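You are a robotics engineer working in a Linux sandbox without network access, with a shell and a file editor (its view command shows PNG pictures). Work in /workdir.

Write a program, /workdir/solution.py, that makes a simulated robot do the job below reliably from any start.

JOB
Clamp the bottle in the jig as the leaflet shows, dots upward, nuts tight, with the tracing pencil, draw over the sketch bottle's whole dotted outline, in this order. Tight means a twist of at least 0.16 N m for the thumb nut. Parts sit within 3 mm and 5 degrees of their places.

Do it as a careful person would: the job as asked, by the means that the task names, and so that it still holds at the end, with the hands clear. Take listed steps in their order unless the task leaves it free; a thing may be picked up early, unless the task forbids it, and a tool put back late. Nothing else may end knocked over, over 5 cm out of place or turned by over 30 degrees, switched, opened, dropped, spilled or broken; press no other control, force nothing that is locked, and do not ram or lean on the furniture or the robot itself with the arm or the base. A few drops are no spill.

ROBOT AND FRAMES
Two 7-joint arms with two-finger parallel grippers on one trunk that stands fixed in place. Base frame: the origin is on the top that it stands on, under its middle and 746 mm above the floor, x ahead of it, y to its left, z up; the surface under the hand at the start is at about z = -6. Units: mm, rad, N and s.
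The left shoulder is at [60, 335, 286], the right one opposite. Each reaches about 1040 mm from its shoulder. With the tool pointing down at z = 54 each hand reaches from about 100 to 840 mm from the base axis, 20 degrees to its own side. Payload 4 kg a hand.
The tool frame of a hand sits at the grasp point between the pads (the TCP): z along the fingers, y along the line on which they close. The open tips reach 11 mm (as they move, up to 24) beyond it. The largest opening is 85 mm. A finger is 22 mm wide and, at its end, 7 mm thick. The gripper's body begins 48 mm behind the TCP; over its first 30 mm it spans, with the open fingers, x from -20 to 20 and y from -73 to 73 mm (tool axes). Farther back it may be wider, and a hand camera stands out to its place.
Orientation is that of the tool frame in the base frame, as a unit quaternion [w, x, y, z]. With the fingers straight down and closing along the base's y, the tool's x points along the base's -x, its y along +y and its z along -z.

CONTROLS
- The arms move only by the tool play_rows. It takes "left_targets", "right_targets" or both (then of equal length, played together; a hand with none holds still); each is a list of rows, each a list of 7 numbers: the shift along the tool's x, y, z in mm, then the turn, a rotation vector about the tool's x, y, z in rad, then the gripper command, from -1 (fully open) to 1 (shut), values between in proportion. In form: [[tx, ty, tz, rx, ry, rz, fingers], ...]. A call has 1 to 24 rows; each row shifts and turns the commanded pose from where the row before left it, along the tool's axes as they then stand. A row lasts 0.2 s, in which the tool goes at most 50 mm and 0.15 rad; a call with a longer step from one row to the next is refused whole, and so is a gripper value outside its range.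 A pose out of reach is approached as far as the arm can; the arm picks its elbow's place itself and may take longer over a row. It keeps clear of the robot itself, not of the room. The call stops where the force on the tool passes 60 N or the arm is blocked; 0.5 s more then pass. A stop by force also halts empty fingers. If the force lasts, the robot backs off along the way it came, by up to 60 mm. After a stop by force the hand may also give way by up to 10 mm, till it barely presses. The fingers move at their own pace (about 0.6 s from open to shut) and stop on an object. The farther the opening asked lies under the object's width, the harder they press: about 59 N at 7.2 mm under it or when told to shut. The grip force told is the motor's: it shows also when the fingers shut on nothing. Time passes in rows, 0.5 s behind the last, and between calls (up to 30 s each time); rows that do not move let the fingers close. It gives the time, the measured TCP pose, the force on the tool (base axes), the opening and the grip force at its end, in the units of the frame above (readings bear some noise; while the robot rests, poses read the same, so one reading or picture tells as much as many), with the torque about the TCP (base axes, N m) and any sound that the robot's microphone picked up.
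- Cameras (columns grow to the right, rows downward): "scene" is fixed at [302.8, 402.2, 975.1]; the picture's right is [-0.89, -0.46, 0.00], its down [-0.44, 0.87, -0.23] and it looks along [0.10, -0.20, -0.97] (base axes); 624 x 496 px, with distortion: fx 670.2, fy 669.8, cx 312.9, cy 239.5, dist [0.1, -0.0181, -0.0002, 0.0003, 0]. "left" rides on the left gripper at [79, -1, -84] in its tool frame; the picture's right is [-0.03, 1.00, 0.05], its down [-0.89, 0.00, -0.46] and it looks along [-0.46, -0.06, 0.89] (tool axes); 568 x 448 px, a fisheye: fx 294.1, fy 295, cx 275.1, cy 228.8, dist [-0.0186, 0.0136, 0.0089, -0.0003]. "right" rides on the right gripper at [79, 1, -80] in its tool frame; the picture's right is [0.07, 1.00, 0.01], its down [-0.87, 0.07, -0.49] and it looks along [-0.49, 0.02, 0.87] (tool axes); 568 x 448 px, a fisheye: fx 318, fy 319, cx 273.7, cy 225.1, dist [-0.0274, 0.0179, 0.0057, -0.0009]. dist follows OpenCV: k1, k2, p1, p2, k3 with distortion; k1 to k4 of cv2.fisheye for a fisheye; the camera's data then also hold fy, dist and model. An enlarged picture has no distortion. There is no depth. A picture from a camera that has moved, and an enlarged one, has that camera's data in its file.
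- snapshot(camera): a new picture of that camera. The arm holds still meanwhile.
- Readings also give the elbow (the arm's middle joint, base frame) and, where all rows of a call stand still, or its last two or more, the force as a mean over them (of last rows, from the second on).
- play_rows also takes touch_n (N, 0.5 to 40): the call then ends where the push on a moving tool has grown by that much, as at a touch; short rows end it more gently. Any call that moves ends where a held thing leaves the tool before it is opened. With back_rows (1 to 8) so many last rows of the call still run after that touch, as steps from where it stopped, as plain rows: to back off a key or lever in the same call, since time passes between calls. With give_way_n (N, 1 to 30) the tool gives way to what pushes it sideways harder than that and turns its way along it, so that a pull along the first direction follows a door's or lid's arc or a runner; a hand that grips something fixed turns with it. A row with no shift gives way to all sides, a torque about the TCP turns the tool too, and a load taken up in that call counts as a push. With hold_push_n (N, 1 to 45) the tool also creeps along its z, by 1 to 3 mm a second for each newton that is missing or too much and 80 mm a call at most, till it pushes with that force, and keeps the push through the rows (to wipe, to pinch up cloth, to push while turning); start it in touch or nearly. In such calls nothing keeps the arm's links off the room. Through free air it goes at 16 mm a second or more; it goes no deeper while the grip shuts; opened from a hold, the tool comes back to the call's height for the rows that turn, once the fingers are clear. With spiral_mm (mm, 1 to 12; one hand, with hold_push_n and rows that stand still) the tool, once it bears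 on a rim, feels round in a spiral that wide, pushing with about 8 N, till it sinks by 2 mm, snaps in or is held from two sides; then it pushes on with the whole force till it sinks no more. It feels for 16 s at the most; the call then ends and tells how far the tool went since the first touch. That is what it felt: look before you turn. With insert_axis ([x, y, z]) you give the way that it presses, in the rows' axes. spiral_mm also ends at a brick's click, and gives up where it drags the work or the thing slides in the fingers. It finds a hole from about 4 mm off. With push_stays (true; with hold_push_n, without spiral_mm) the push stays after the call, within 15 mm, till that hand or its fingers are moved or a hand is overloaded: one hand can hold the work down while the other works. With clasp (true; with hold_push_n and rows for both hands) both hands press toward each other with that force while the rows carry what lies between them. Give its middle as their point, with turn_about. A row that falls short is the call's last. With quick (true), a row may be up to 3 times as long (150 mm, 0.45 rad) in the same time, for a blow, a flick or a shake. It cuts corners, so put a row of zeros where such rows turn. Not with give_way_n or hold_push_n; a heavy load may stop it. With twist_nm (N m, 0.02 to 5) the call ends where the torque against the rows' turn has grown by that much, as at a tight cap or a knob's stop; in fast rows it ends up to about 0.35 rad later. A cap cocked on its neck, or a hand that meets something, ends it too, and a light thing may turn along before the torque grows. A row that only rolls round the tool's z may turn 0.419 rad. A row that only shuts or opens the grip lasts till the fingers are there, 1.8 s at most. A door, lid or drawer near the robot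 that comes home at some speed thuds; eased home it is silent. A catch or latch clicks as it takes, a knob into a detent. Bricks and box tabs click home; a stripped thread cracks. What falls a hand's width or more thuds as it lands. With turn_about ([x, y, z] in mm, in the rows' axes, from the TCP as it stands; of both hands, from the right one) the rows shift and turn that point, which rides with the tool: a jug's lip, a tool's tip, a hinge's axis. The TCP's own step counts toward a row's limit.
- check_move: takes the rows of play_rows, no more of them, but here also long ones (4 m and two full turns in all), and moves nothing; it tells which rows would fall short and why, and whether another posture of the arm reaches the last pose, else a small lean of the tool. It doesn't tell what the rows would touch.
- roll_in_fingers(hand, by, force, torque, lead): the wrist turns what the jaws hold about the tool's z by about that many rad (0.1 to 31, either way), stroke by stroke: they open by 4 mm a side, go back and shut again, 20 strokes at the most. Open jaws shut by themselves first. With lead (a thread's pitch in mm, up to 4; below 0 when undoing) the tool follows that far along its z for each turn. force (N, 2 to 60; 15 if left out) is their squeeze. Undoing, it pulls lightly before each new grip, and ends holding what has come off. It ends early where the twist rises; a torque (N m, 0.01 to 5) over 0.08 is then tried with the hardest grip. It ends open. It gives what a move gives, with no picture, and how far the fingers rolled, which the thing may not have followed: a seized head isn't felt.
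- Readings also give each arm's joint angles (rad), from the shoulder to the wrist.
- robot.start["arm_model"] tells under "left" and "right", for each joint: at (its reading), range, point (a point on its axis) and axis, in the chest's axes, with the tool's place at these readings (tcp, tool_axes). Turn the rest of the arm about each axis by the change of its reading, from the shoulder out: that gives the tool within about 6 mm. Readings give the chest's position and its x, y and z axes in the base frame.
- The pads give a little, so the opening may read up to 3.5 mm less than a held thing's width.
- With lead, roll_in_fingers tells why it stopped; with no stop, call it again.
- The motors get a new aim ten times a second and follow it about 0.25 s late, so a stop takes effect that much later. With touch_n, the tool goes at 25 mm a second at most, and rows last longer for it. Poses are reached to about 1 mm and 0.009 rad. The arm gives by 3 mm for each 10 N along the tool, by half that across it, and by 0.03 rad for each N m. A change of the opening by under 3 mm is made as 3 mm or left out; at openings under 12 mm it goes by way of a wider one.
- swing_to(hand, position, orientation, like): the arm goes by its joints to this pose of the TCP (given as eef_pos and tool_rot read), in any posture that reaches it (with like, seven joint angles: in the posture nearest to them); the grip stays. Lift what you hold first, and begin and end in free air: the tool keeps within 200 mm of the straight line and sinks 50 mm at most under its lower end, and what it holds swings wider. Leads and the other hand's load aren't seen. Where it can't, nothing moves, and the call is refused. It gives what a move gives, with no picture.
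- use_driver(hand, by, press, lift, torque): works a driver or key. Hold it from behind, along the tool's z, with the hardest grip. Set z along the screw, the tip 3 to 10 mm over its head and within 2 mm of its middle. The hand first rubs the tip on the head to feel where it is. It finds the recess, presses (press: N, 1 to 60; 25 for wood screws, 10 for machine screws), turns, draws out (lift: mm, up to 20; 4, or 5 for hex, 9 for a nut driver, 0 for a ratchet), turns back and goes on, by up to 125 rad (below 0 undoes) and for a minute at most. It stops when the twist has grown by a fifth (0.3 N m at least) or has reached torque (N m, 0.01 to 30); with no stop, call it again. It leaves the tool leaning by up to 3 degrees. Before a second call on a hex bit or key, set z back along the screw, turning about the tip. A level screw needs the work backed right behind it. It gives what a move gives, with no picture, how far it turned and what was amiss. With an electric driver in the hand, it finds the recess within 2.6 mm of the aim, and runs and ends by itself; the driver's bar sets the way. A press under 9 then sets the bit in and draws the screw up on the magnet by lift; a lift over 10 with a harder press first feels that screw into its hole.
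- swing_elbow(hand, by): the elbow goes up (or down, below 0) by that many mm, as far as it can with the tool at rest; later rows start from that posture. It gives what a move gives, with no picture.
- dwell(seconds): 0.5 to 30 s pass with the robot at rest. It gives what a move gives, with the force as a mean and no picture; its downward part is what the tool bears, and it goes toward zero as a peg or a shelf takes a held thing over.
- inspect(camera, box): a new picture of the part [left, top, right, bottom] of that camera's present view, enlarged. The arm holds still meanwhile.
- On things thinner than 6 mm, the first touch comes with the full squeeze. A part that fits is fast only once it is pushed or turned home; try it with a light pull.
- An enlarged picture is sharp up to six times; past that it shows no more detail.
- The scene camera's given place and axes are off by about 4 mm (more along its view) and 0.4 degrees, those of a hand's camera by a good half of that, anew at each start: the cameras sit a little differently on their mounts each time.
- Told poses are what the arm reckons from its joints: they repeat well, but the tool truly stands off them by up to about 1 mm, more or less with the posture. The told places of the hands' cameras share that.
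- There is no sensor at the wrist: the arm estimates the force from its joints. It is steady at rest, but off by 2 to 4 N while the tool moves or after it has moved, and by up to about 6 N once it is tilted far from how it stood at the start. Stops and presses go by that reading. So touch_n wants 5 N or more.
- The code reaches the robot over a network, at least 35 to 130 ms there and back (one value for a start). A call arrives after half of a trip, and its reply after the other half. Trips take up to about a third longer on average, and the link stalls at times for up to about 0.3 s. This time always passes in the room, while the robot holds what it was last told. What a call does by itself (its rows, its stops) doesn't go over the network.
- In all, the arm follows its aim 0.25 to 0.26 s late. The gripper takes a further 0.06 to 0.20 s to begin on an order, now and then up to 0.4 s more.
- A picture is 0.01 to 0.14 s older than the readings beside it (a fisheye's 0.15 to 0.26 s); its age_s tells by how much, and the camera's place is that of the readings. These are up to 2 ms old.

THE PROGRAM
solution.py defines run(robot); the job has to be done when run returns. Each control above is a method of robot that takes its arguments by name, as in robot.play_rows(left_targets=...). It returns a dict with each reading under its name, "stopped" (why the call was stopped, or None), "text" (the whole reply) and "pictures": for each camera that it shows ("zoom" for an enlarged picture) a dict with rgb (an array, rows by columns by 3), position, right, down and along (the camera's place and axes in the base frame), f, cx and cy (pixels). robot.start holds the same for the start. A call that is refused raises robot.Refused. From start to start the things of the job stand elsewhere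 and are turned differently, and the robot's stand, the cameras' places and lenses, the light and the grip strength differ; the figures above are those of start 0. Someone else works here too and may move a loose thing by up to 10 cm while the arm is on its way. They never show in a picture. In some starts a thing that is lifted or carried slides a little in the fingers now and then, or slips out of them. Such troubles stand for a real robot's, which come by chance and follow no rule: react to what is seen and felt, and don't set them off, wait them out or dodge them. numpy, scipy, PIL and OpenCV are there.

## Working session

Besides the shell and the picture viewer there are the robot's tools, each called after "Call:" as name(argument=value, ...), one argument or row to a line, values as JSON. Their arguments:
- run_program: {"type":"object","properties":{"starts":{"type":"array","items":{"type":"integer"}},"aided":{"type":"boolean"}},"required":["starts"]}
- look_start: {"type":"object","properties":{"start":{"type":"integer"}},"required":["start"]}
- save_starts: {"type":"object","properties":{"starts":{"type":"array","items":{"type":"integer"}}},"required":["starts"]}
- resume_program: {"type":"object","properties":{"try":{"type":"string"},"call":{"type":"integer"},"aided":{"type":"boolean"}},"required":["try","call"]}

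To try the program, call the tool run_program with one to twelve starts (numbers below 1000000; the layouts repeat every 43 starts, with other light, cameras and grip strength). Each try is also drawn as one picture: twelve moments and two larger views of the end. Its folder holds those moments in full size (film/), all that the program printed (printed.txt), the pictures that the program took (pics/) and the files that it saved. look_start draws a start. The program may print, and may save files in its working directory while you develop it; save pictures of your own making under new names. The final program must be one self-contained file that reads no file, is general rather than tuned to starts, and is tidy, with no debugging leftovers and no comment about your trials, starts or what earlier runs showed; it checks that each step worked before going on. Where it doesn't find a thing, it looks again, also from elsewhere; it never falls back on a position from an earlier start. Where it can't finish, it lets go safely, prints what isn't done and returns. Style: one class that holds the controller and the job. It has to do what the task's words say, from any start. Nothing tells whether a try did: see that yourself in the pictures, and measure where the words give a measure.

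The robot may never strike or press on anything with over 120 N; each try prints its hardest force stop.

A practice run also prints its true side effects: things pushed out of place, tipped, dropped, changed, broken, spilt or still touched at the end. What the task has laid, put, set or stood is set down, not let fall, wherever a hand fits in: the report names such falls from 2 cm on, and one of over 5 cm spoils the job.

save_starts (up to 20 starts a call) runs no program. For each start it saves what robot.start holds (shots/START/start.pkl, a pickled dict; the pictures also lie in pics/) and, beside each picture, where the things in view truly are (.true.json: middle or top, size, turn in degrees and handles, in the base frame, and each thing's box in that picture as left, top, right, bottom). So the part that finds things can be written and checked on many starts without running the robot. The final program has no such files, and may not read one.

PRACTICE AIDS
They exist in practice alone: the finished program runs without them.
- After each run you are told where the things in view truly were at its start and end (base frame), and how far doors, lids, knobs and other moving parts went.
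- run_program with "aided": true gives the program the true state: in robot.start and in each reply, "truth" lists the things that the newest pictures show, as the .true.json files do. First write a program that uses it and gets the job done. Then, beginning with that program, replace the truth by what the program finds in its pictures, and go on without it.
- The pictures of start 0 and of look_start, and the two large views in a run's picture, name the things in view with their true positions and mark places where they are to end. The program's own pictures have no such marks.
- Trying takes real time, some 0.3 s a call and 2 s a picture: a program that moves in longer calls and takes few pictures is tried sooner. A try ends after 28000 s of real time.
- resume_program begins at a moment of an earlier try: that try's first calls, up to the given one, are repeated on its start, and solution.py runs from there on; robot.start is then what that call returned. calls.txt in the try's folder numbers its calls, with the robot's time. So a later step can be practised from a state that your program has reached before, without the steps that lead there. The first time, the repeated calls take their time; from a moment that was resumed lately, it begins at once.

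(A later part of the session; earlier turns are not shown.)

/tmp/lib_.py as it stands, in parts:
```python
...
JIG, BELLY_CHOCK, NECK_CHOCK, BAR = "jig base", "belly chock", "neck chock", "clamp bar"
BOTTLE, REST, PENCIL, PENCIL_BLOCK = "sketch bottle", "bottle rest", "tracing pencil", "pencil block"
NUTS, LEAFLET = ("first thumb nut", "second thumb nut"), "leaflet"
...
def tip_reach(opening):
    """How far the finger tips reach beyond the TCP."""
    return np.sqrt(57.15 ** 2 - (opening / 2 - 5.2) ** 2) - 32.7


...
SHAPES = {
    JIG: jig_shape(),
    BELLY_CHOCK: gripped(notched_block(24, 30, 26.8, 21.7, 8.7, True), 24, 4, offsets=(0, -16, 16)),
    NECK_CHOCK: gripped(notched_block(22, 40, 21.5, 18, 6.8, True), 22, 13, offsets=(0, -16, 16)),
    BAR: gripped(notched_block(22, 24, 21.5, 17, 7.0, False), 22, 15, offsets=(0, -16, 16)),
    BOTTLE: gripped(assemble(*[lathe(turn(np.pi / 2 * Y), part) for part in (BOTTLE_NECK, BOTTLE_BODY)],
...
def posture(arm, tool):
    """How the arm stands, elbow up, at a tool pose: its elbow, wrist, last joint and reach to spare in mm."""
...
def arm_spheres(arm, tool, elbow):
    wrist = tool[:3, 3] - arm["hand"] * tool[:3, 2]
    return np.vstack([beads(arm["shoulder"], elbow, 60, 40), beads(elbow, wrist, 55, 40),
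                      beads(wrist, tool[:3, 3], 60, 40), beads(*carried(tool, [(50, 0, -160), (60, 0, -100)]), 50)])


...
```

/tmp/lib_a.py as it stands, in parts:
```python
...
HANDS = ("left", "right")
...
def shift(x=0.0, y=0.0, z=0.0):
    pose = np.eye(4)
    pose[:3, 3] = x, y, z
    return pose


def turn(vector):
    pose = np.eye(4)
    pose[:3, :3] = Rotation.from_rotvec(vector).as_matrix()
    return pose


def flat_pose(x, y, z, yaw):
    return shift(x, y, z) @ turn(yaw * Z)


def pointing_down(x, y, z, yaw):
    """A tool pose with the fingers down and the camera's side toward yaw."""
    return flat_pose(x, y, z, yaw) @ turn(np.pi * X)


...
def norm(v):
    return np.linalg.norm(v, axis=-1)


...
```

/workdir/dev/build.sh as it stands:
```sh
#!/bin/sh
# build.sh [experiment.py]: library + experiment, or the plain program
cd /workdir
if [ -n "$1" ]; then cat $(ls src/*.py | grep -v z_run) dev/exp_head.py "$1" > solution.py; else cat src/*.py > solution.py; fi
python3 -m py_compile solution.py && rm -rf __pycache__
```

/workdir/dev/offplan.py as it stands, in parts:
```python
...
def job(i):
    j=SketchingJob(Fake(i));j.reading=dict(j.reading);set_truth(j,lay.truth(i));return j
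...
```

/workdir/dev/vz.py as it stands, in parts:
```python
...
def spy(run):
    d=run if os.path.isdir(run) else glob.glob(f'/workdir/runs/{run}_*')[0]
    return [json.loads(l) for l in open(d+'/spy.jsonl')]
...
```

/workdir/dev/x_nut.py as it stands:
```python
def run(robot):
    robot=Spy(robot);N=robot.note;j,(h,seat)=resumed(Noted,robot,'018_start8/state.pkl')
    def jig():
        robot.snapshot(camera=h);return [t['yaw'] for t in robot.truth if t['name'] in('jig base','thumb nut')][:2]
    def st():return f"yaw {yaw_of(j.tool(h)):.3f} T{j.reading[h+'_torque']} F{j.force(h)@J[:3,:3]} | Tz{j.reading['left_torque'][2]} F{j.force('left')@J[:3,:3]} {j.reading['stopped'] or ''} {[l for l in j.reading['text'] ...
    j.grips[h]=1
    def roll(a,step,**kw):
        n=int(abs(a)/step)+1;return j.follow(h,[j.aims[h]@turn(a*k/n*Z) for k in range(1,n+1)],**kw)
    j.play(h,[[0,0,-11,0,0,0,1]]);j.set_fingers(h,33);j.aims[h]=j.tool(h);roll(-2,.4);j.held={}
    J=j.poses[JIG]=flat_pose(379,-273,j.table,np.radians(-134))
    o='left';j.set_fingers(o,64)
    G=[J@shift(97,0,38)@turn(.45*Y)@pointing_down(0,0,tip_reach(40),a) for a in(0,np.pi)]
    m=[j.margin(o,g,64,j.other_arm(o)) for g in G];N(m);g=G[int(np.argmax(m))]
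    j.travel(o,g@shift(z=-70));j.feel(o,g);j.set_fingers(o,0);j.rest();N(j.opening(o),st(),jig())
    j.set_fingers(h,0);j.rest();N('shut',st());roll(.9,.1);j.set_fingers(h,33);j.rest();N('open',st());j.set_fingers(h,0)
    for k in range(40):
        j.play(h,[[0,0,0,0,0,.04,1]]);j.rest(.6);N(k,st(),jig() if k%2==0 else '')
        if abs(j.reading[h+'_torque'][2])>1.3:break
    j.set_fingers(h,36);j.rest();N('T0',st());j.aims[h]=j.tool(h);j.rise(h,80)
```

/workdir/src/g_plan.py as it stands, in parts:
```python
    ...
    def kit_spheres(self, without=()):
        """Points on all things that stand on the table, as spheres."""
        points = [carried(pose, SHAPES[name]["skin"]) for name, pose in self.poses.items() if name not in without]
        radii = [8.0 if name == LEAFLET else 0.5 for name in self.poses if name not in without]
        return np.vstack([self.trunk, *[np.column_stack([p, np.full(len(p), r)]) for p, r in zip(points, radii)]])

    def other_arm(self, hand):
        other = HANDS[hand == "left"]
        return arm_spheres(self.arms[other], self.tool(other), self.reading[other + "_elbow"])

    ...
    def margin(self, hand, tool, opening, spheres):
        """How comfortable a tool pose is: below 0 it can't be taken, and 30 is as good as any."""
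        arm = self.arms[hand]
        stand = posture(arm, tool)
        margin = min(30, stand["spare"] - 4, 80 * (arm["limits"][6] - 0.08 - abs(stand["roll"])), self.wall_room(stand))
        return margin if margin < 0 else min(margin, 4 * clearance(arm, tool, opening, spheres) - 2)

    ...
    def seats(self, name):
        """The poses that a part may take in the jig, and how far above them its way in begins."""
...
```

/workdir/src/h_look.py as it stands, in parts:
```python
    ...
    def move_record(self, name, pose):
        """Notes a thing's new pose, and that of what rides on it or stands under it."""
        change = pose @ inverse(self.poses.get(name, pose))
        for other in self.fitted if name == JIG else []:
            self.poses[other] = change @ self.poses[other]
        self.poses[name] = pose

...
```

```bash
cd /workdir && cat > dev/t_hold.py <<'EOF'
from offplan import *
def holds():
    out=[]
    for tag,(x,y,z,yaw,w) in dict(stop=(97,0,38,0,40),bl=(44,41,34,np.pi/2,24),br=(44,-41,34,-np.pi/2,24),nl=(-65,41,38,np.pi/2,22),nr=(-65,-41,38,-np.pi/2,22)).items():
        for lean in np.arange(-.3,1.21,.15):
            for a in(0,np.pi):
                out.append((tag,lean,w,flat_pose(x,y,z,yaw)@turn(lean*Y)@pointing_down(0,0,tip_reach(w)-8,a)))
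    return out
H=holds()
for i in range(43):
    j=job(i);J=j.poses[JIG];out=[]
    for n in(BELLY_CHOCK,NECK_CHOCK,BOTTLE,BAR,*NUTS):j.poses[n]=j.seats(n)[0][0]
    kit=j.kit_spheres()
    for a in HANDS:
      b=HANDS[a=='left']
      for n in NUTS:
        T=min([p@SHAPES[n]['grips'][0][1] for p in j.seats(n)[0]],key=lambda T:abs(posture(j.arms[a],T)['roll']))
        st=posture(j.arms[a],T)
        if st['spare']<4:out.append('    far     ');continue
        sp=np.vstack([kit,*[arm_spheres(j.arms[a],T@turn(r*Z),st['elbow']) for r in(-1.1,0,1.1)]])
        m,tag,lean=max((j.margin(b,J@g,w+16,sp)-abs(lean-.45),tag,lean) for tag,lean,w,g in H)
        out.append('%4.0f %4s %.1f'%(m,tag,lean) if m>0 else '    ---     ')
    print('%2d'%i,[int(norm(J[:2,3]-j.arms[h]['shoulder'][:2])) for h in HANDS],*out)
print(j.arms['left'])
EOF
cd dev && python3 t_hold.py
```

```text
 0 [293, 647]   28   br 0.6     ---        28 stop 0.5   28 stop 0.5
 1 [393, 311]   28   br 0.6   28 stop 0.9   28   br 0.6   28 stop 0.1
 2 [424, 280]   28   br 0.6   12   bl 0.1   28   br 0.6   28   nl 0.8
 3 [613, 225]     ---        28   bl 0.6   28   nr 0.8   28   nl 0.8
 4 [608, 260]   28 stop 0.3   28 stop 0.3     ---        28   bl 0.6
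 5 [575, 292]   28   nr 0.9   27   bl 1.2   17 stop 0.3   28   bl 0.6
 6 [353, 377]   28 stop 0.5   28 stop 0.5   28   nr 0.8   24   bl 0.5
 7 [617, 226]     ---        24   nl 0.8   28   br 0.6   12   bl 0.1
 8 [678, 324]   23   br 1.0   28   bl 0.6   28   br 0.6   11 stop 0.0
 9 [365, 341]   28 stop 0.5   28 stop 0.8   28 stop 0.5   28 stop 0.5
10 [674, 319]     far        28   bl 0.6   28   br 0.6   19 stop 0.0
11 [694, 238]     far        28   bl 0.6   28   br 0.6     ---     
12 [264, 667]     far          ---        28 stop 0.5   28 stop 0.5
13 [360, 493]   24   br 0.5     ---        12   br 0.1     ---     
14 [439, 533]   28 stop 0.5   28 stop 0.5   28 stop 0.5   28 stop 0.5
15 [183, 563]     far          far          ---        28   bl 0.6
16 [407, 504]   28 stop 0.5   28 stop 0.5   28 stop 0.5   28 stop 0.5
17 [266, 426]   28   br 0.6   22   bl 0.3   28   br 0.6     ---     
18 [280, 658]   28 stop 0.5   28 stop 0.5   27   nr 1.0     far     
19 [728, 217]     far          far        28   br 0.6     ---     
20 [486, 246]   28 stop 0.9   28 stop 0.9   28 stop 0.5   28 stop 0.5
21 [377, 344]   28   br 0.6   10   bl 0.3   28   br 0.6   28   nl 0.8
22 [722, 256]     far          far        28 stop 0.5   28 stop 0.5
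23 [482, 227]   27   br 1.0   28   nl 0.8   28   br 0.6   28   nl 0.8
24 [584, 307]   28 stop 0.5   28 stop 0.5   17   nr 1.2   28   bl 0.6
25 [629, 327]   28 stop 0.1   20 stop 0.1   28 stop 0.1   28 stop 0.1
26 [506, 223]   15 stop 1.0   28   bl 0.6    6   br 0.6   28   bl 0.6
27 [663, 264]   28 stop 0.5   28 stop 0.5     ---          far     
28 [229, 659]     far          ---        28 stop 0.5   28 stop 0.5
29 [423, 435]   28   nr 0.8   28   bl 0.6   28   br 0.6   28   bl 0.6
30 [709, 262]   28 stop 0.5     far          far        28   bl 0.6
31 [211, 493]     far          far        15   br 0.6   28   bl 0.6
32 [390, 349]   28   br 0.6   22   bl 0.3   28   br 0.6   28 stop 0.1
33 [672, 316]   28 stop 0.5   28 stop 0.5     ---        28   bl 0.6
34 [539, 238]   27   nr 1.2   28   bl 0.6   28   nr 0.8   28   bl 0.6
35 [595, 346]   28   br 0.6   20   bl 0.3   28 stop 0.5   28 stop 0.5
36 [235, 585]   28 stop 0.5     far          ---        28   bl 0.6
37 [335, 520]     ---        18   nl 1.2   28 stop 0.5   28 stop 0.5
38 [686, 394]   28   nr 0.8     far        17 stop 0.3   28   bl 0.6
39 [587, 291]   28   nr 0.8   14   bl 0.8   28 stop 0.5   28 stop 0.5
40 [656, 223]     ---        28   bl 0.8   28   br 0.6     ---     
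41 [367, 369]   26   nr 0.8   28   bl 0.6   23   nr 1.2   28   bl 0.6
42 [521, 224]   27   nr 1.2   28   bl 0.6   24   nr 0.6   28   bl 0.6
{'shoulder': array([ 60.23, 330.18, 285.8 ]), 'upper': np.float64(420.71898317703517), 'fore': np.float64(314.47449119111457), 'hand': np.float64(309.5001431141511), 'limits': array([3.05, 2.2 , 3.05, 2.53, 3.05, 2.04, 3.05]), 'roll_zero': np.float64(4.734137681650049), 'roll_sense': np.float64(1.0), 'mount': array([[  0.03,  -0.88,  -0.48,  85.3 ],
       [  1.  ,   0.06,  -0.06,  -0.8 ],
       [  0.08,  -0.47,   0.88, -86.9 ],
       [  0.  ,   0.  ,   0.  ,   1.  ]])}
```

```bash
cd /workdir && python3 - <<'EOF'
s=open('dev/x_nut.py').read()
s=s.replace("G=[J@shift(97,0,38)@turn(.45*Y)@pointing_down(0,0,tip_reach(40),a) for a in(0,np.pi)]","G=[J@flat_pose(44,-41,34,-np.pi/2)@turn(.6*Y)@pointing_down(0,0,tip_reach(24)-8,a) for a in(0,np.pi)]").replace("(o,64)","(o,48)").replace("j.margin(o,g,64,j.other_arm(o))","j.margin(o,g,48,np.vstack([j.kit_spheres(),j.other_arm(o)]))").replace("J=j.poses[JIG]=flat_pose(379,-273,j.table,np.radians(-134))","J=flat_pose(378,-274,j.table,np.radians(-134));j.move_record(JIG,J)")
open('dev/x_nut.py','w').write(s)
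EOF
dev/build.sh dev/x_nut.py
```

```text
(no output)
```

Call:
resume_program(
  try="022_start8",
  call=339,
  aided=true,
)

```text
start 8: the program ran to its end; ended at 669 s after 121 calls; force stops 0; side effects: jig chock belly is still touched; picture: runs/025_start8/film.png
truly, at the start (base frame, mm): jig base middle [379.0, -269.0, 48.0], turned -133.0 degrees; belly chock middle [226.0, -205.0, 13.0], turned -78.0 degrees; neck chock middle [392.0, -477.0, 18.0], turned -49.0 degrees; sketch bottle middle [504.0, -538.0, 36.0], turned -22.0 degrees; clamp bar middle [168.0, -77.0, 10.0], turned 95.0 degrees; thumb nut middle [260.0, -106.0, 5.0], turned -91.0 degrees; thumb nut middle [300.0, 138.0, 5.0], turned -96.0 degrees; tracing pencil middle [507.0, -354.0, 66.0], turned -38.0 degrees; bottle rest middle [507.0, -529.0, 15.0], turned -112.0 degrees; pencil block middle [507.0, -354.0, 21.0], turned -62.0 degrees; sketching leaflet middle [575.0, -5.0, 137.0], turned -43.0 degrees
truly, at the end (base frame, mm): jig base middle [378.0, -274.0, 48.0], turned -135.0 degrees; belly chock middle [347.0, -305.0, 33.0], turned -134.0 degrees; neck chock middle [424.0, -227.0, 38.0], turned -135.0 degrees; sketch bottle middle [382.0, -270.0, 57.0], turned -45.0 degrees; clamp bar middle [424.0, -227.0, 70.0], turned -135.0 degrees; thumb nut middle [450.0, -254.0, 89.0], turned 110.0 degrees; thumb nut middle [300.0, 138.0, 5.0], turned -96.0 degrees; tracing pencil middle [507.0, -354.0, 66.0], turned -38.0 degrees; pencil block middle [507.0, -354.0, 21.0], turned -62.0 degrees; sketching leaflet middle [575.0, -5.0, 137.0], turned -43.0 degrees; bottle rest middle [507.0, -529.0, 15.0], turned -112.0 degrees
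```

```bash
cd /workdir && python3 dev/show.py 025 -n
```

```text
5 # [30, 30]
12 # 24.1 yaw 1.407 T[-0.02, 0.08, -0.11] F[-0.78 -0.34  1.1 ] | Tz0.11 F[-0.93 -0.48  0.5 ]   [-134.0, -121.0]
14 # shut yaw 1.407 T[-0.2, -0.01, -0.13] F[-2.81  1.04  0.5 ] | Tz0.16 F[ 2.82 -0.47  0.2 ]  
17 # open yaw 0.503 T[-0.13, 0.06, -0.07] F[-1.28 -0.54  0.1 ] | Tz0.18 F[ 0.42 -0.01  1.  ]  
21 # 0 yaw 0.468 T[-0.03, 0.1, -0.08] F[-0.91  0.37  0.  ] | Tz0.13 F[-0.79 -0.48  1.2 ]   [-133.0, -173.0]
23 # 1 yaw 0.429 T[-0.35, 0.02, -0.03] F[-1.14 -0.69  1.  ] | Tz-0.05 F[-0.64 -0.34  1.9 ]   
26 # 2 yaw 0.389 T[-0.1, 0.18, -0.05] F[-0.12  0.99 -0.2 ] | Tz0.0 F[ 0.12 -1.13 -0.1 ]   [-134.0, -178.0]
28 # 3 yaw 0.350 T[-0.02, 0.22, -0.07] F[-0.97  0.87  0.7 ] | Tz0.23 F[ 0.7  -0.58  0.3 ]   
31 # 4 yaw 0.311 T[-0.37, 0.09, 0.09] F[-0.89  1.64  0.8 ] | Tz0.09 F[ 1.23 -2.71  0.7 ]   [-134.0, 179.0]
33 # 5 yaw 0.267 T[-0.32, -0.11, -0.02] F[-1.15 -0.97 -0.4 ] | Tz0.07 F[-0.49  0.5  -0.6 ]   
36 # 6 yaw 0.229 T[-0.12, 0.06, 0.01] F[-1.43 -0.68  0.7 ] | Tz0.06 F[-0.85 -0.13  0.2 ]   [-134.0, 174.0]
38 # 7 yaw 0.186 T[0.01, 0.04, 0.04] F[-0.99  0.16  1.6 ] | Tz0.04 F[-0.15 -0.56  1.5 ]   
41 # 8 yaw 0.152 T[-0.19, -0.32, 0.02] F[-1.28 -0.26  1.7 ] | Tz-0.04 F[-0.09 -1.34  0.9 ]   [-134.0, 170.0]
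43 # 9 yaw 0.108 T[-0.39, -0.37, -0.06] F[-1.99 -0.81  0.  ] | Tz-0.15 F[-0.43 -0.28  0.  ]   
46 # 10 yaw 0.072 T[-0.39, -0.25, -0.08] F[-1.37 -1.74  3.4 ] | Tz0.13 F[ 1.18 -1.36 -0.9 ]   [-134.0, 165.0]
48 # 11 yaw 0.032 T[-0.34, -0.31, -0.04] F[-1.23 -1.75  1.  ] | Tz-0.01 F[0.8  1.33 1.1 ]   
51 # 12 yaw -0.010 T[0.83, 0.17, -0.02] F[0.3  0.98 0.3 ] | Tz0.24 F[1.28 0.26 1.6 ]   [-134.0, 161.0]
53 # 13 yaw -0.052 T[0.14, 0.07, 0.11] F[-1.14 -0.26  2.7 ] | Tz0.06 F[-0.13  0.71 -1.  ]   
56 # 14 yaw -0.092 T[-0.88, 0.44, -0.13] F[-3.74  0.7   1.1 ] | Tz0.0 F[ 0.18 -1.91  0.3 ]   [-134.0, 157.0]
58 # 15 yaw -0.128 T[0.81, -0.01, 0.22] F[0.82 2.46 0.7 ] | Tz0.01 F[-1.37 -1.74  0.5 ]   
61 # 16 yaw -0.170 T[0.11, -0.07, 0.15] F[ 0.47  2.68 -0.6 ] | Tz-0.04 F[-2.1 -3.  -1.6]   [-134.0, 152.0]
63 # 17 yaw -0.211 T[0.7, -0.25, 0.03] F[0.65 0.63 0.7 ] | Tz0.08 F[ 0.28 -0.15  0.1 ]   
66 # 18 yaw -0.245 T[0.1, -0.05, 0.22] F[-0.24  2.69  0.4 ] | Tz0.04 F[-1.81 -2.3   1.  ]   [-135.0, 149.0]
68 # 19 yaw -0.279 T[-0.5, 0.31, 0.22] F[-1.15  2.78  1.4 ] | Tz-0.06 F[-1.12 -3.16  0.6 ]   
71 # 20 yaw -0.307 T[0.03, 0.27, 0.67] F[-0.28  4.04  1.1 ] | Tz-0.24 F[-1.99 -4.7   0.3 ]   [-135.0, 146.0]
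73 # 21 yaw -0.338 T[-0.28, -0.1, 0.95] F[0.27 3.18 0.9 ] | Tz-0.41 F[-2.57 -5.4   0.6 ]   
76 # 22 yaw -0.405 T[-0.58, 0.28, 0.14] F[-2.72  2.24  0.6 ] | Tz-0.02 F[ 0.88 -2.21  0.2 ]   [-135.0, 144.0]
78 # 23 yaw -0.446 T[0.08, -0.52, 0.11] F[-1.13  0.3   0.3 ] | Tz-0.04 F[ 0.74 -2.35 -0.8 ]   
81 # 24 yaw -0.483 T[0.01, 0.03, 0.18] F[-1.53  1.58 -0.4 ] | Tz-0.15 F[-0.07 -0.21 -0.2 ]   [-135.0, 139.0]
83 # 25 yaw -0.528 T[0.76, -0.63, 0.25] F[1.57 0.68 0.6 ] | Tz-0.12 F[ 0.67 -2.27  0.5 ]   
86 # 26 yaw -0.561 T[0.36, 0.59, 0.49] F[-0.21  4.39  2.  ] | Tz-0.33 F[-0.25 -2.33 -0.7 ]   [-135.0, 135.0]
88 # 27 yaw -0.603 T[0.02, -0.42, 0.3] F[-0.39  2.13  0.3 ] | Tz-0.17 F[-0.16 -1.13  0.  ]   
91 # 28 yaw -0.643 T[-0.22, 0.64, 0.33] F[-2.01  2.51  0.7 ] | Tz-0.03 F[ 0.61 -1.64  0.8 ]   [-135.0, 131.0]
93 # 29 yaw -0.679 T[-0.04, 0.58, 0.57] F[-0.8  2.7  4.1] | Tz-0.21 F[ 0.39 -1.99  0.8 ]   
96 # 30 yaw -0.718 T[-0.15, 0.81, 0.43] F[-1.77  3.71  4.2 ] | Tz-0.32 F[-0.12 -2.9   1.6 ]   [-135.0, 127.0]
98 # 31 yaw -0.763 T[0.14, 0.35, 0.48] F[0.83 2.74 1.7 ] | Tz-0.33 F[-1.32 -2.81  0.  ]   
101 # 32 yaw -0.801 T[-0.17, 0.04, 0.22] F[-1.45  2.22 -0.2 ] | Tz-0.09 F[ 0.12 -1.28  0.1 ]   [-135.0, 123.0]
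103 # 33 yaw -0.834 T[0.41, -0.55, 0.59] F[1.39 2.73 1.1 ] | Tz-0.24 F[ 0.39 -2.13  1.7 ]   
106 # 34 yaw -0.876 T[-0.45, 0.82, 0.62] F[-0.64  4.11  4.3 ] | Tz-0.51 F[-1.05 -3.38  0.2 ]   [-135.0, 120.0]
108 # 35 yaw -0.925 T[0.05, 0.25, 0.03] F[-1.81  1.87  1.6 ] | Tz0.06 F[ 3.02 -1.11  0.4 ]   
111 # 36 yaw -0.963 T[-0.11, 0.33, 0.13] F[-2.31  1.24  0.7 ] | Tz-0.13 F[ 2.86 -2.53  0.3 ]   [-135.0, 115.0]
113 # 37 yaw -1.003 T[-0.13, 0.48, 0.2] F[-2.86  2.24  1.  ] | Tz-0.11 F[ 2.7  -3.09  1.2 ]   
116 # 38 yaw -1.043 T[-0.28, 0.81, -0.02] F[-3.41  3.24  1.5 ] | Tz0.02 F[ 2.49 -3.3   1.6 ]   [-135.0, 110.0]
118 # 39 yaw -1.066 T[-0.17, 0.8, 0.84] F[-2.26  4.35  1.7 ] | Tz-0.55 F[ 1.18 -5.11  1.3 ]   
120 # T0 yaw -1.091 T[0.13, 0.15, -0.11] F[-0.48  0.93  1.3 ] | Tz0.17 F[ 0.09  1.2  -1.2 ]  
```

```bash
cd /workdir && cat > dev/rel.py <<'EOF'
import sys;sys.path.insert(0,'/workdir/dev')
from vz import *
# rel.py RUN : truth of parts in the jig frame, whenever it changes
last=None
for e in spy(sys.argv[1]):
    T=e.get('r',{}).get('truth')
    if not T:continue
    J=[t for t in T if t['name']=='jig base']
    if not J:continue
    J=J[0];a=np.radians(J['yaw']);R=np.array([[np.cos(a),np.sin(a)],[-np.sin(a),np.cos(a)]]);s=f"J{J['centre'][:2]} {J['yaw']:.0f}"
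    for t in T:
        p=R@(np.array(t['centre'][:2])-J['centre'][:2])
        if t is not J and abs(p[0])<100 and abs(p[1])<50:s+=f" | {t['name'].split()[-1][:3] if 'chock' not in t['name'] else t['name'][:3]} {p[0]:.0f},{p[1]:.0f},{t['centre'][2]-J['foot_top_z'][0]:.0f} {(t['yaw']-J['yaw'])%360:.0f}"+(f" t{t['tilt']}" if t['tilt'] else '')
    if s!=last:print(e['n'],s)
    last=s
EOF
python3 dev/rel.py 025; python3 dev/rel.py 023 | tail -4; python3 dev/rel.py 020; ls runs/025*/pics | head -5
```

```text
0 J[379.0, -273.0] -134 | bel 45,-0,35 0 | nec -64,-1,40 0 | bot 1,-1,59 90 t90 | bar -64,-1,72 0 | nut -64,36,91 14
2 J[378.0, -274.0] -134 | bel 45,-0,35 0 | nec -64,-1,40 0 | bot 1,-1,59 90 t90 | bar -65,-0,72 0 | nut -65,37,91 14
10 J[378.0, -274.0] -134 | bel 45,-0,35 0 | nec -65,-0,40 0 | bot 0,0,59 90 t90 | bar -65,-0,72 0 | nut -65,37,91 13
13 J[376.0, -274.0] -134 | bel 44,1,35 0 | nec -66,0,40 0 | bot -1,1,59 90 t90 | bar -66,0,72 0 | nut -66,37,91 14
15 J[377.0, -274.0] -134 | bel 45,-0,35 0 | nec -65,-0,40 0 | bot 0,0,59 90 t90 | bar -66,-1,72 0 | nut -65,36,91 323
16 J[378.0, -274.0] -134 | bel 43,-0,35 0 | nec -65,-0,40 0 | bot -1,0,59 90 t90 | bar -66,0,72 0 | nut -65,37,91 322
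17 J[378.0, -274.0] -134 | bel 44,-1,35 0 | nec -65,-0,40 0 | bot 0,0,59 90 t90 | bar -66,0,72 0 | nut -65,37,91 322
18 J[378.0, -273.0] -134 | bel 45,-0,35 0 | nec -64,0,40 1 | bot 0,0,59 90 t90 | bar -65,-0,72 0 | nut -64,36,91 323
19 J[378.0, -273.0] -134 | bel 45,-0,35 0 | nec -65,-0,40 1 | bot 0,0,59 90 t90 | bar -65,-0,72 0 | nut -64,36,91 321
20 J[378.0, -273.0] -134 | bel 45,-0,35 0 | nec -64,0,40 1 | bot 0,0,59 90 t90 | bar -64,0,72 0 | nut -64,36,91 321
21 J[378.0, -273.0] -133 | bel 45,-1,35 359 | nec -64,2,40 0 | bot 0,0,59 89 t90 | bar -64,2,72 359 | nut -64,38,91 320
22 J[378.0, -273.0] -134 | bel 45,-0,35 0 | nec -64,0,40 0 | bot 0,0,59 90 t90 | bar -64,0,72 0 | nut -64,36,91 319
23 J[378.0, -273.0] -133 | bel 45,-1,35 359 | nec -64,2,40 0 | bot 0,0,59 89 t90 | bar -64,2,72 0 | nut -64,38,91 318
24 J[378.0, -273.0] -134 | bel 45,-0,35 0 | nec -64,0,40 0 | bot 0,0,59 90 t90 | bar -64,0,72 0 | nut -64,36,91 316
27 J[378.0, -273.0] -134 | bel 45,-0,35 0 | nec -64,0,40 0 | bot -1,1,59 90 t90 | bar -64,0,72 0 | nut -64,36,91 314
28 J[378.0, -273.0] -134 | bel 45,-0,35 0 | nec -65,-0,40 0 | bot -1,1,59 90 t90 | bar -65,-0,72 0 | nut -64,36,91 315
29 J[378.0, -273.0] -134 | bel 45,-0,35 0 | nec -65,-0,40 0 | bot 0,0,59 90 t90 | bar -65,-0,72 0 | nut -64,36,91 313
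30 J[378.0, -273.0] -134 | bel 45,-0,35 0 | nec -65,-0,40 0 | bot -1,0,59 90 t90 | bar -65,-0,72 0 | nut -64,38,91 313
32 J[377.0, -273.0] -134 | bel 44,1,35 0 | nec -66,0,40 0 | bot -2,1,59 90 t90 | bar -66,0,72 0 | nut -65,37,91 310
33 J[378.0, -273.0] -134 | bel 45,-0,35 0 | nec -65,-0,40 0 | bot -1,0,59 90 t90 | bar -65,-0,72 0 | nut -64,36,91 310
34 J[377.0, -273.0] -134 | bel 44,1,35 0 | nec -66,0,40 0 | bot -2,1,59 90 t90 | bar -66,0,72 0 | nut -65,37,91 308
35 J[378.0, -273.0] -134 | bel 45,-0,35 0 | nec -65,-0,40 0 | bot -1,0,59 90 t90 | bar -65,-0,72 0 | nut -64,36,91 308
37 J[378.0, -273.0] -134 | bel 45,-0,35 0 | nec -65,-0,40 0 | bot -1,0,59 90 t90 | bar -65,-0,72 0 | nut -64,36,91 306
39 J[378.0, -273.0] -134 | bel 45,-0,35 0 | nec -65,-0,40 0 | bot -1,0,59 90 t90 | bar -65,-0,72 0 | nut -64,36,91 304
41 J[378.0, -273.0] -134 | bel 45,-0,35 0 | nec -65,-0,40 0 | bot -2,1,59 90 t90 | bar -65,-0,72 0 | nut -64,36,91 304
42 J[377.0, -273.0] -134 | bel 44,1,35 0 | nec -66,0,40 0 | bot -4,1,59 90 t90 | bar -66,0,72 0 | nut -65,37,91 301
43 J[377.0, -274.0] -134 | bel 43,-0,35 0 | nec -66,-0,40 0 | bot -4,0,59 90 t90 | bar -66,-0,72 0 | nut -66,37,91 301
44 J[377.0, -273.0] -134 | bel 44,1,35 0 | nec -65,1,40 0 | bot -4,1,59 90 t90 | bar -65,1,72 0 | nut -64,38,91 299
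45 J[377.0, -273.0] -134 | bel 44,1,35 0 | nec -66,0,40 0 | bot -4,1,59 90 t90 | bar -66,0,72 0 | nut -65,37,91 299
47 J[377.0, -273.0] -134 | bel 44,1,35 0 | nec -66,0,40 0 | bot -4,1,59 90 t90 | bar -66,0,72 0 | nut -65,37,91 297
48 J[377.0, -274.0] -134 | bel 43,-0,35 0 | nec -66,-0,40 0 | bot -6,0,59 90 t90 | bar -66,-0,72 0 | nut -66,37,91 297
49 J[377.0, -273.0] -134 | bel 44,1,35 0 | nec -66,0,40 0 | bot -5,1,59 90 t90 | bar -66,0,72 0 | nut -65,37,91 295
50 J[377.0, -274.0] -134 | bel 43,-0,35 0 | nec -66,0,40 0 | bot -6,0,59 90 t90 | bar -66,0,72 0 | nut -65,37,91 295
51 J[377.0, -274.0] -134 | bel 43,-0,35 0 | nec -66,-0,40 0 | bot -6,0,59 90 t90 | bar -66,-0,72 0 | nut -65,37,91 295
52 J[377.0, -273.0] -134 | bel 44,1,35 0 | nec -65,1,40 0 | bot -5,1,59 89 t90 | bar -65,1,72 0 | nut -64,38,91 293
53 J[377.0, -274.0] -134 | bel 43,-0,35 0 | nec -66,0,40 0 | bot -6,0,59 90 t90 | bar -66,0,72 0 | nut -65,37,91 293
54 J[377.0, -273.0] -135 | bel 44,1,35 1 | nec -65,0,40 0 | bot -5,1,59 90 t90 | bar -65,0,72 0 | nut -65,37,91 292
55 J[377.0, -273.0] -134 | bel 44,1,35 0 | nec -66,0,40 0 | bot -5,1,59 90 t90 | bar -66,0,72 0 | nut -65,37,91 291
57 J[377.0, -273.0] -135 | bel 44,1,35 1 | nec -65,0,40 0 | bot -5,1,59 90 t90 | bar -65,0,72 0 | nut -65,37,91 290
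58 J[377.0, -274.0] -134 | bel 43,-0,35 0 | nec -66,0,40 0 | bot -6,0,59 90 t90 | bar -66,0,72 0 | nut -65,37,91 289
59 J[377.0, -273.0] -135 | bel 45,1,35 1 | nec -65,0,40 0 | bot -5,1,59 90 t90 | bar -65,0,72 0 | nut -65,37,91 288
60 J[377.0, -273.0] -135 | bel 44,1,35 1 | nec -65,0,40 0 | bot -5,1,59 90 t90 | bar -65,0,72 0 | nut -65,37,91 287
61 J[377.0, -273.0] -134 | bel 44,1,35 0 | nec -65,1,40 359 | bot -5,1,59 89 t90 | bar -65,1,72 359 | nut -64,38,91 286
62 J[377.0, -273.0] -134 | bel 44,1,35 0 | nec -65,1,40 0 | bot -5,1,59 89 t90 | bar -65,1,72 0 | nut -64,38,91 284
63 J[377.0, -274.0] -134 | bel 43,-0,35 0 | nec -66,0,40 0 | bot -6,0,59 90 t90 | bar -66,0,72 0 | nut -65,37,91 284
64 J[377.0, -273.0] -135 | bel 45,1,35 1 | nec -65,0,40 0 | bot -5,1,59 90 t90 | bar -65,0,72 0 | nut -65,37,91 284
65 J[377.0, -273.0] -135 | bel 44,1,35 1 | nec -65,0,40 0 | bot -5,1,59 90 t90 | bar -65,0,72 0 | nut -65,37,91 284
67 J[377.0, -273.0] -135 | bel 45,1,35 1 | nec -65,0,40 0 | bot -5,1,59 90 t90 | bar -65,0,72 0 | nut -64,37,91 282
68 J[377.0, -273.0] -135 | bel 45,1,35 1 | nec -65,0,40 0 | bot -5,1,59 90 t90 | bar -65,0,72 0 | nut -65,37,91 282
69 J[377.0, -274.0] -135 | bel 44,-0,35 0 | nec -66,0,40 0 | bot -6,0,59 90 t90 | bar -66,0,72 0 | nut -65,37,91 281
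74 J[377.0, -274.0] -135 | bel 44,-0,35 0 | nec -65,0,40 0 | bot -6,0,59 90 t90 | bar -65,0,72 0 | nut -65,37,91 279
75 J[377.0, -274.0] -135 | bel 44,-0,35 1 | nec -66,-1,40 0 | bot -6,0,59 90 t90 | bar -66,-1,72 0 | nut -65,37,91 279
77 J[377.0, -274.0] -135 | bel 44,-0,35 1 | nec -66,-1,40 0 | bot -6,0,59 90 t90 | bar -66,-1,72 0 | nut -65,37,91 277
78 J[377.0, -274.0] -135 | bel 43,1,35 1 | nec -66,0,40 0 | bot -5,1,59 90 t90 | bar -66,1,72 0 | nut -65,37,91 276
79 J[377.0, -274.0] -135 | bel 44,-0,35 0 | nec -66,1,40 0 | bot -5,1,59 90 t90 | bar -66,1,72 0 | nut -66,37,91 275
80 J[378.0, -274.0] -135 | bel 44,-0,35 1 | nec -65,0,40 0 | bot -4,0,59 90 t90 | bar -65,0,72 0 | nut -65,37,91 274
82 J[378.0, -274.0] -135 | bel 44,-0,35 1 | nec -66,-1,40 0 | bot -5,-1,59 90 t90 | bar -66,-1,72 0 | nut -65,37,91 272
83 J[377.0, -274.0] -135 | bel 43,1,35 1 | nec -66,0,40 0 | bot -5,1,59 90 t90 | bar -66,0,72 0 | nut -66,37,91 272
84 J[377.0, -274.0] -135 | bel 44,-0,35 0 | nec -66,1,40 0 | bot -5,1,59 89 t90 | bar -66,1,72 0 | nut -64,37,91 271
85 J[377.0, -274.0] -135 | bel 44,-0,35 1 | nec -66,-1,40 0 | bot -5,1,59 90 t90 | bar -66,-1,72 0 | nut -65,37,91 270
86 J[377.0, -274.0] -135 | bel 44,-0,35 1 | nec -66,-1,40 0 | bot -6,0,59 90 t90 | bar -66,-1,72 0 | nut -65,37,91 270
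87 J[377.0, -274.0] -135 | bel 44,-0,35 0 | nec -65,0,40 0 | bot -5,1,59 90 t90 | bar -65,0,72 0 | nut -65,37,91 269
88 J[377.0, -274.0] -135 | bel 45,1,35 1 | nec -66,1,40 0 | bot -5,1,59 90 t90 | bar -66,1,72 0 | nut -65,37,91 268
89 J[377.0, -274.0] -135 | bel 44,-0,35 0 | nec -66,1,40 0 | bot -6,0,59 90 t90 | bar -66,1,72 0 | nut -65,37,91 266
90 J[377.0, -274.0] -135 | bel 43,1,35 1 | nec -66,1,40 0 | bot -5,1,59 90 t90 | bar -66,1,72 0 | nut -66,37,91 266
91 J[378.0, -274.0] -135 | bel 44,-0,35 1 | nec -65,0,40 0 | bot -4,0,59 90 t90 | bar -65,0,72 0 | nut -65,37,91 266
92 J[377.0, -274.0] -135 | bel 44,-0,35 0 | nec -66,1,40 0 | bot -5,1,59 89 t90 | bar -66,1,72 0 | nut -65,37,91 264
93 J[377.0, -274.0] -135 | bel 44,-0,35 0 | nec -66,1,40 0 | bot -5,1,59 90 t90 | bar -66,1,72 0 | nut -65,37,91 264
94 J[377.0, -274.0] -135 | bel 44,-0,35 0 | nec -66,1,40 0 | bot -5,1,59 89 t90 | bar -66,1,72 0 | nut -65,38,91 263
95 J[377.0, -274.0] -135 | bel 44,-0,35 0 | nec -66,1,40 0 | bot -5,1,59 90 t90 | bar -66,1,72 0 | nut -65,37,91 262
97 J[377.0, -274.0] -135 | bel 44,-0,35 0 | nec -66,1,40 0 | bot -5,1,59 89 t90 | bar -66,1,72 0 | nut -64,37,91 260
98 J[377.0, -274.0] -135 | bel 44,-0,35 0 | nec -66,1,40 0 | bot -6,0,59 90 t90 | bar -66,1,72 0 | nut -65,37,91 260
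99 J[377.0, -274.0] -135 | bel 44,-0,35 0 | nec -66,1,40 0 | bot -5,1,59 89 t90 | bar -66,1,72 0 | nut -65,38,91 258
100 J[377.0, -274.0] -135 | bel 44,-0,35 0 | nec -66,1,40 0 | bot -5,1,59 90 t90 | bar -66,1,72 0 | nut -66,37,91 258
101 J[377.0, -274.0] -135 | bel 44,-0,35 0 | nec -66,1,40 0 | bot -5,1,59 90 t90 | bar -66,1,72 0 | nut -65,38,91 258
102 J[377.0, -274.0] -135 | bel 44,-0,35 0 | nec -66,1,40 0 | bot -5,1,59 89 t90 | bar -66,1,72 0 | nut -64,37,91 257
103 J[377.0, -274.0] -135 | bel 44,-0,35 0 | nec -65,0,40 0 | bot -5,1,59 90 t90 | bar -65,0,72 0 | nut -65,37,91 257
104 J[377.0, -274.0] -135 | bel 44,-0,35 0 | nec -66,1,40 0 | bot -5,1,59 89 t90 | bar -66,1,72 0 | nut -64,37,91 255
105 J[377.0, -274.0] -135 | bel 44,-0,35 0 | nec -65,0,40 0 | bot -5,1,59 90 t90 | bar -65,0,72 0 | nut -65,37,91 255
107 J[377.0, -274.0] -135 | bel 44,-0,35 0 | nec -65,0,40 0 | bot -5,1,59 90 t90 | bar -65,0,72 0 | nut -65,37,90 252
108 J[377.0, -274.0] -135 | bel 45,1,35 1 | nec -65,0,40 0 | bot -5,1,59 90 t90 | bar -66,1,72 0 | nut -65,37,90 252
109 J[377.0, -274.0] -135 | bel 45,1,35 0 | nec -65,0,40 0 | bot -5,1,59 90 t90 | bar -66,1,72 0 | nut -64,37,90 250
110 J[377.0, -274.0] -135 | bel 45,1,35 0 | nec -65,0,40 0 | bot -5,1,59 90 t90 | bar -66,1,72 0 | nut -65,37,90 250
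112 J[377.0, -274.0] -135 | bel 44,-0,35 0 | nec -66,1,40 0 | bot -5,1,59 90 t90 | bar -66,1,72 0 | nut -64,37,90 248
113 J[377.0, -274.0] -135 | bel 45,1,35 0 | nec -66,1,40 0 | bot -5,1,59 90 t90 | bar -66,1,72 0 | nut -64,37,90 248
114 J[377.0, -274.0] -135 | bel 44,-0,35 0 | nec -66,1,40 0 | bot -5,1,59 90 t90 | bar -66,1,72 0 | nut -64,37,90 246
115 J[377.0, -274.0] -135 | bel 45,1,35 0 | nec -65,0,40 0 | bot -4,0,59 90 t90 | bar -65,0,72 0 | nut -64,37,91 245
117 J[377.0, -274.0] -136 | bel 44,1,35 1 | nec -66,-0,40 0 | bot -4,-0,59 90 t90 | bar -66,-0,72 0 | nut -65,36,91 245
118 J[377.0, -274.0] -136 | bel 45,0,35 1 | nec -65,-1,40 0 | bot -4,-0,59 90 t90 | bar -65,-1,72 0 | nut -65,36,91 245
119 J[379.0, -274.0] -135 | bel 44,-0,35 1 | nec -66,-1,40 0 | bot -6,0,59 90 t90 | bar -66,-1,72 0 | nut -66,36,91 245
120 J[378.0, -274.0] -135 | bel 44,-0,35 1 | nec -66,-1,40 0 | bot -6,0,59 90 t90 | bar -66,-1,72 0 | nut -65,37,91 245
68 J[436.0, -179.0] 133 | bel 45,-1,35 0 | nec -64,-0,40 0 | bot 1,-1,59 90 t90 | bar -65,1,72 0 | nut -64,38,91 296
69 J[436.0, -179.0] 132 | bel 45,0,35 1 | nec -64,-1,40 1 | bot 1,-1,59 91 t90 | bar -65,-1,72 1 | nut -65,37,91 297
70 J[431.0, -179.0] 132 | bel 44,-1,35 1 | nec -65,-1,40 0 | bot 0,0,59 90 t90 | bar -65,-1,72 0 | nut -66,36,91 296
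71 J[431.0, -178.0] 132 | bel 43,0,35 1 | nec -65,-1,40 0 | bot 0,0,59 90 t90 | bar -66,0,72 0 | nut -66,36,91 296
0 J[377.0, -274.0] -133 | bel 44,-0,35 0 | nec -65,1,40 0 | bot 0,0,59 90 t90 | bar -66,0,72 0 | nut -65,38,94 138
2 J[373.0, -271.0] -133 | bel 44,-0,35 0 | nec -65,1,40 0 | bot 0,0,59 89 t90 | bar -65,1,72 0 | nut -65,38,92 297
4 J[463.0, -321.0] -46 | bel 45,0,35 0 | nec -64,1,40 0 | bot 1,1,59 89 t90 | bar -65,0,72 0 | nut -65,38,91 282
6 J[502.0, -301.0] -15 | bel 44,-1,35 0 | nec -65,0,40 0 | bot 0,-1,59 89 t90 | bar -65,0,72 0 | nut -65,37,91 282
10 J[501.0, -300.0] -16 | bel 45,0,35 0 | nec -65,0,40 0 | bot 1,0,59 90 t90 | bar -65,0,72 0 | nut -65,37,91 282
12 J[498.0, -304.0] -20 | bel 44,-0,35 0 | nec -65,1,40 0 | bot 0,0,59 90 t90 | bar -66,0,72 0 | nut -66,37,91 282
13 J[497.0, -304.0] -20 | bel 45,0,35 0 | nec -64,1,40 0 | bot 1,0,59 90 t90 | bar -65,1,72 0 | nut -65,37,91 282
15 J[492.0, -308.0] -25 | bel 45,0,35 1 | nec -65,-0,40 0 | bot 1,0,59 90 t90 | bar -65,-0,72 0 | nut -64,36,91 282
16 J[493.0, -308.0] -25 | bel 44,1,35 1 | nec -65,-0,40 0 | bot 0,0,59 90 t90 | bar -66,-1,72 0 | nut -66,37,91 282
17 J[487.0, -312.0] -29 | bel 44,1,35 0 | nec -64,1,40 0 | bot 1,0,59 90 t90 | bar -65,0,72 0 | nut -65,37,91 281
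18 J[488.0, -312.0] -29 | bel 44,-1,35 0 | nec -65,0,40 0 | bot 0,0,59 89 t90 | bar -65,0,72 359 | nut -65,37,91 281
19 J[483.0, -315.0] -34 | bel 44,1,35 0 | nec -65,-0,40 0 | bot 0,0,59 90 t90 | bar -65,0,72 0 | nut -66,37,91 281
20 J[482.0, -315.0] -34 | bel 44,-1,35 0 | nec -65,-0,40 0 | bot 0,0,59 90 t90 | bar -65,0,72 0 | nut -66,37,91 281
22 J[476.0, -317.0] -38 | bel 45,-1,35 0 | nec -64,1,40 0 | bot 1,-0,59 89 t90 | bar -65,0,72 0 | nut -65,37,91 280
23 J[477.0, -317.0] -39 | bel 44,-0,35 1 | nec -65,-1,40 0 | bot 0,0,59 90 t90 | bar -65,-0,72 0 | nut -65,36,91 281
24 J[471.0, -320.0] -43 | bel 44,-0,35 0 | nec -66,0,40 0 | bot 0,0,59 90 t90 | bar -66,0,72 0 | nut -66,37,91 281
25 J[470.0, -320.0] -43 | bel 45,1,35 0 | nec -65,1,40 0 | bot 1,1,59 90 t90 | bar -65,1,72 0 | nut -65,38,91 280
26 J[464.0, -322.0] -48 | bel 45,0,35 0 | nec -64,0,40 0 | bot 1,1,59 90 t90 | bar -65,1,72 0 | nut -65,37,91 280
27 J[464.0, -322.0] -48 | bel 45,0,35 0 | nec -65,1,40 0 | bot 1,1,59 90 t90 | bar -65,1,72 0 | nut -64,38,91 280
28 J[464.0, -322.0] -48 | bel 45,0,35 0 | nec -65,1,40 0 | bot 1,1,59 90 t90 | bar -65,1,72 0 | nut -65,37,91 280
29 J[458.0, -323.0] -53 | bel 44,0,35 0 | nec -65,0,40 0 | bot 1,1,59 90 t90 | bar -65,0,72 0 | nut -65,38,91 281
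30 J[458.0, -323.0] -53 | bel 44,0,35 0 | nec -65,0,40 0 | bot 1,1,59 90 t90 | bar -65,0,72 0 | nut -65,37,91 281
31 J[452.0, -324.0] -57 | bel 44,-0,35 0 | nec -65,1,40 0 | bot 1,1,59 89 t90 | bar -65,1,72 0 | nut -65,37,91 280
32 J[452.0, -324.0] -58 | bel 44,1,35 1 | nec -65,0,40 0 | bot 1,1,59 90 t90 | bar -66,-0,72 0 | nut -65,37,91 281
33 J[446.0, -324.0] -62 | bel 44,0,35 0 | nec -65,-1,40 0 | bot 1,-0,59 90 t90 | bar -65,-1,72 0 | nut -64,37,91 280
34 J[446.0, -324.0] -62 | bel 44,0,35 0 | nec -65,-1,40 0 | bot 1,-0,59 90 t90 | bar -66,-0,72 0 | nut -65,37,91 280
36 J[439.0, -324.0] -67 | bel 45,1,35 0 | nec -65,0,40 0 | bot 0,1,59 90 t90 | bar -65,0,72 0 | nut -65,37,91 280
37 J[439.0, -324.0] -67 | bel 44,-0,35 0 | nec -65,0,40 0 | bot 0,0,59 90 t90 | bar -65,0,72 0 | nut -65,37,91 280
38 J[433.0, -323.0] -72 | bel 44,0,35 1 | nec -65,0,40 0 | bot 0,0,59 90 t90 | bar -65,-1,72 0 | nut -65,37,91 281
39 J[433.0, -323.0] -72 | bel 44,0,35 1 | nec -65,0,40 0 | bot 1,-0,59 90 t90 | bar -65,0,72 0 | nut -65,37,91 281
40 J[427.0, -322.0] -76 | bel 44,0,35 0 | nec -65,1,40 0 | bot 1,-0,59 89 t90 | bar -65,1,72 359 | nut -65,38,91 280
41 J[427.0, -322.0] -77 | bel 44,0,35 0 | nec -65,-0,40 0 | bot 0,0,59 90 t90 | bar -66,-0,72 0 | nut -65,37,91 281
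43 J[420.0, -320.0] -81 | bel 45,0,35 0 | nec -65,1,40 0 | bot 1,-0,59 89 t90 | bar -65,0,72 0 | nut -65,38,91 280
44 J[420.0, -320.0] -81 | bel 45,0,35 0 | nec -65,1,40 0 | bot 1,-0,59 89 t90 | bar -65,1,72 359 | nut -65,38,91 280
398_right.json
398_right.png
408_right.json
408_right.png
413_right.json
```

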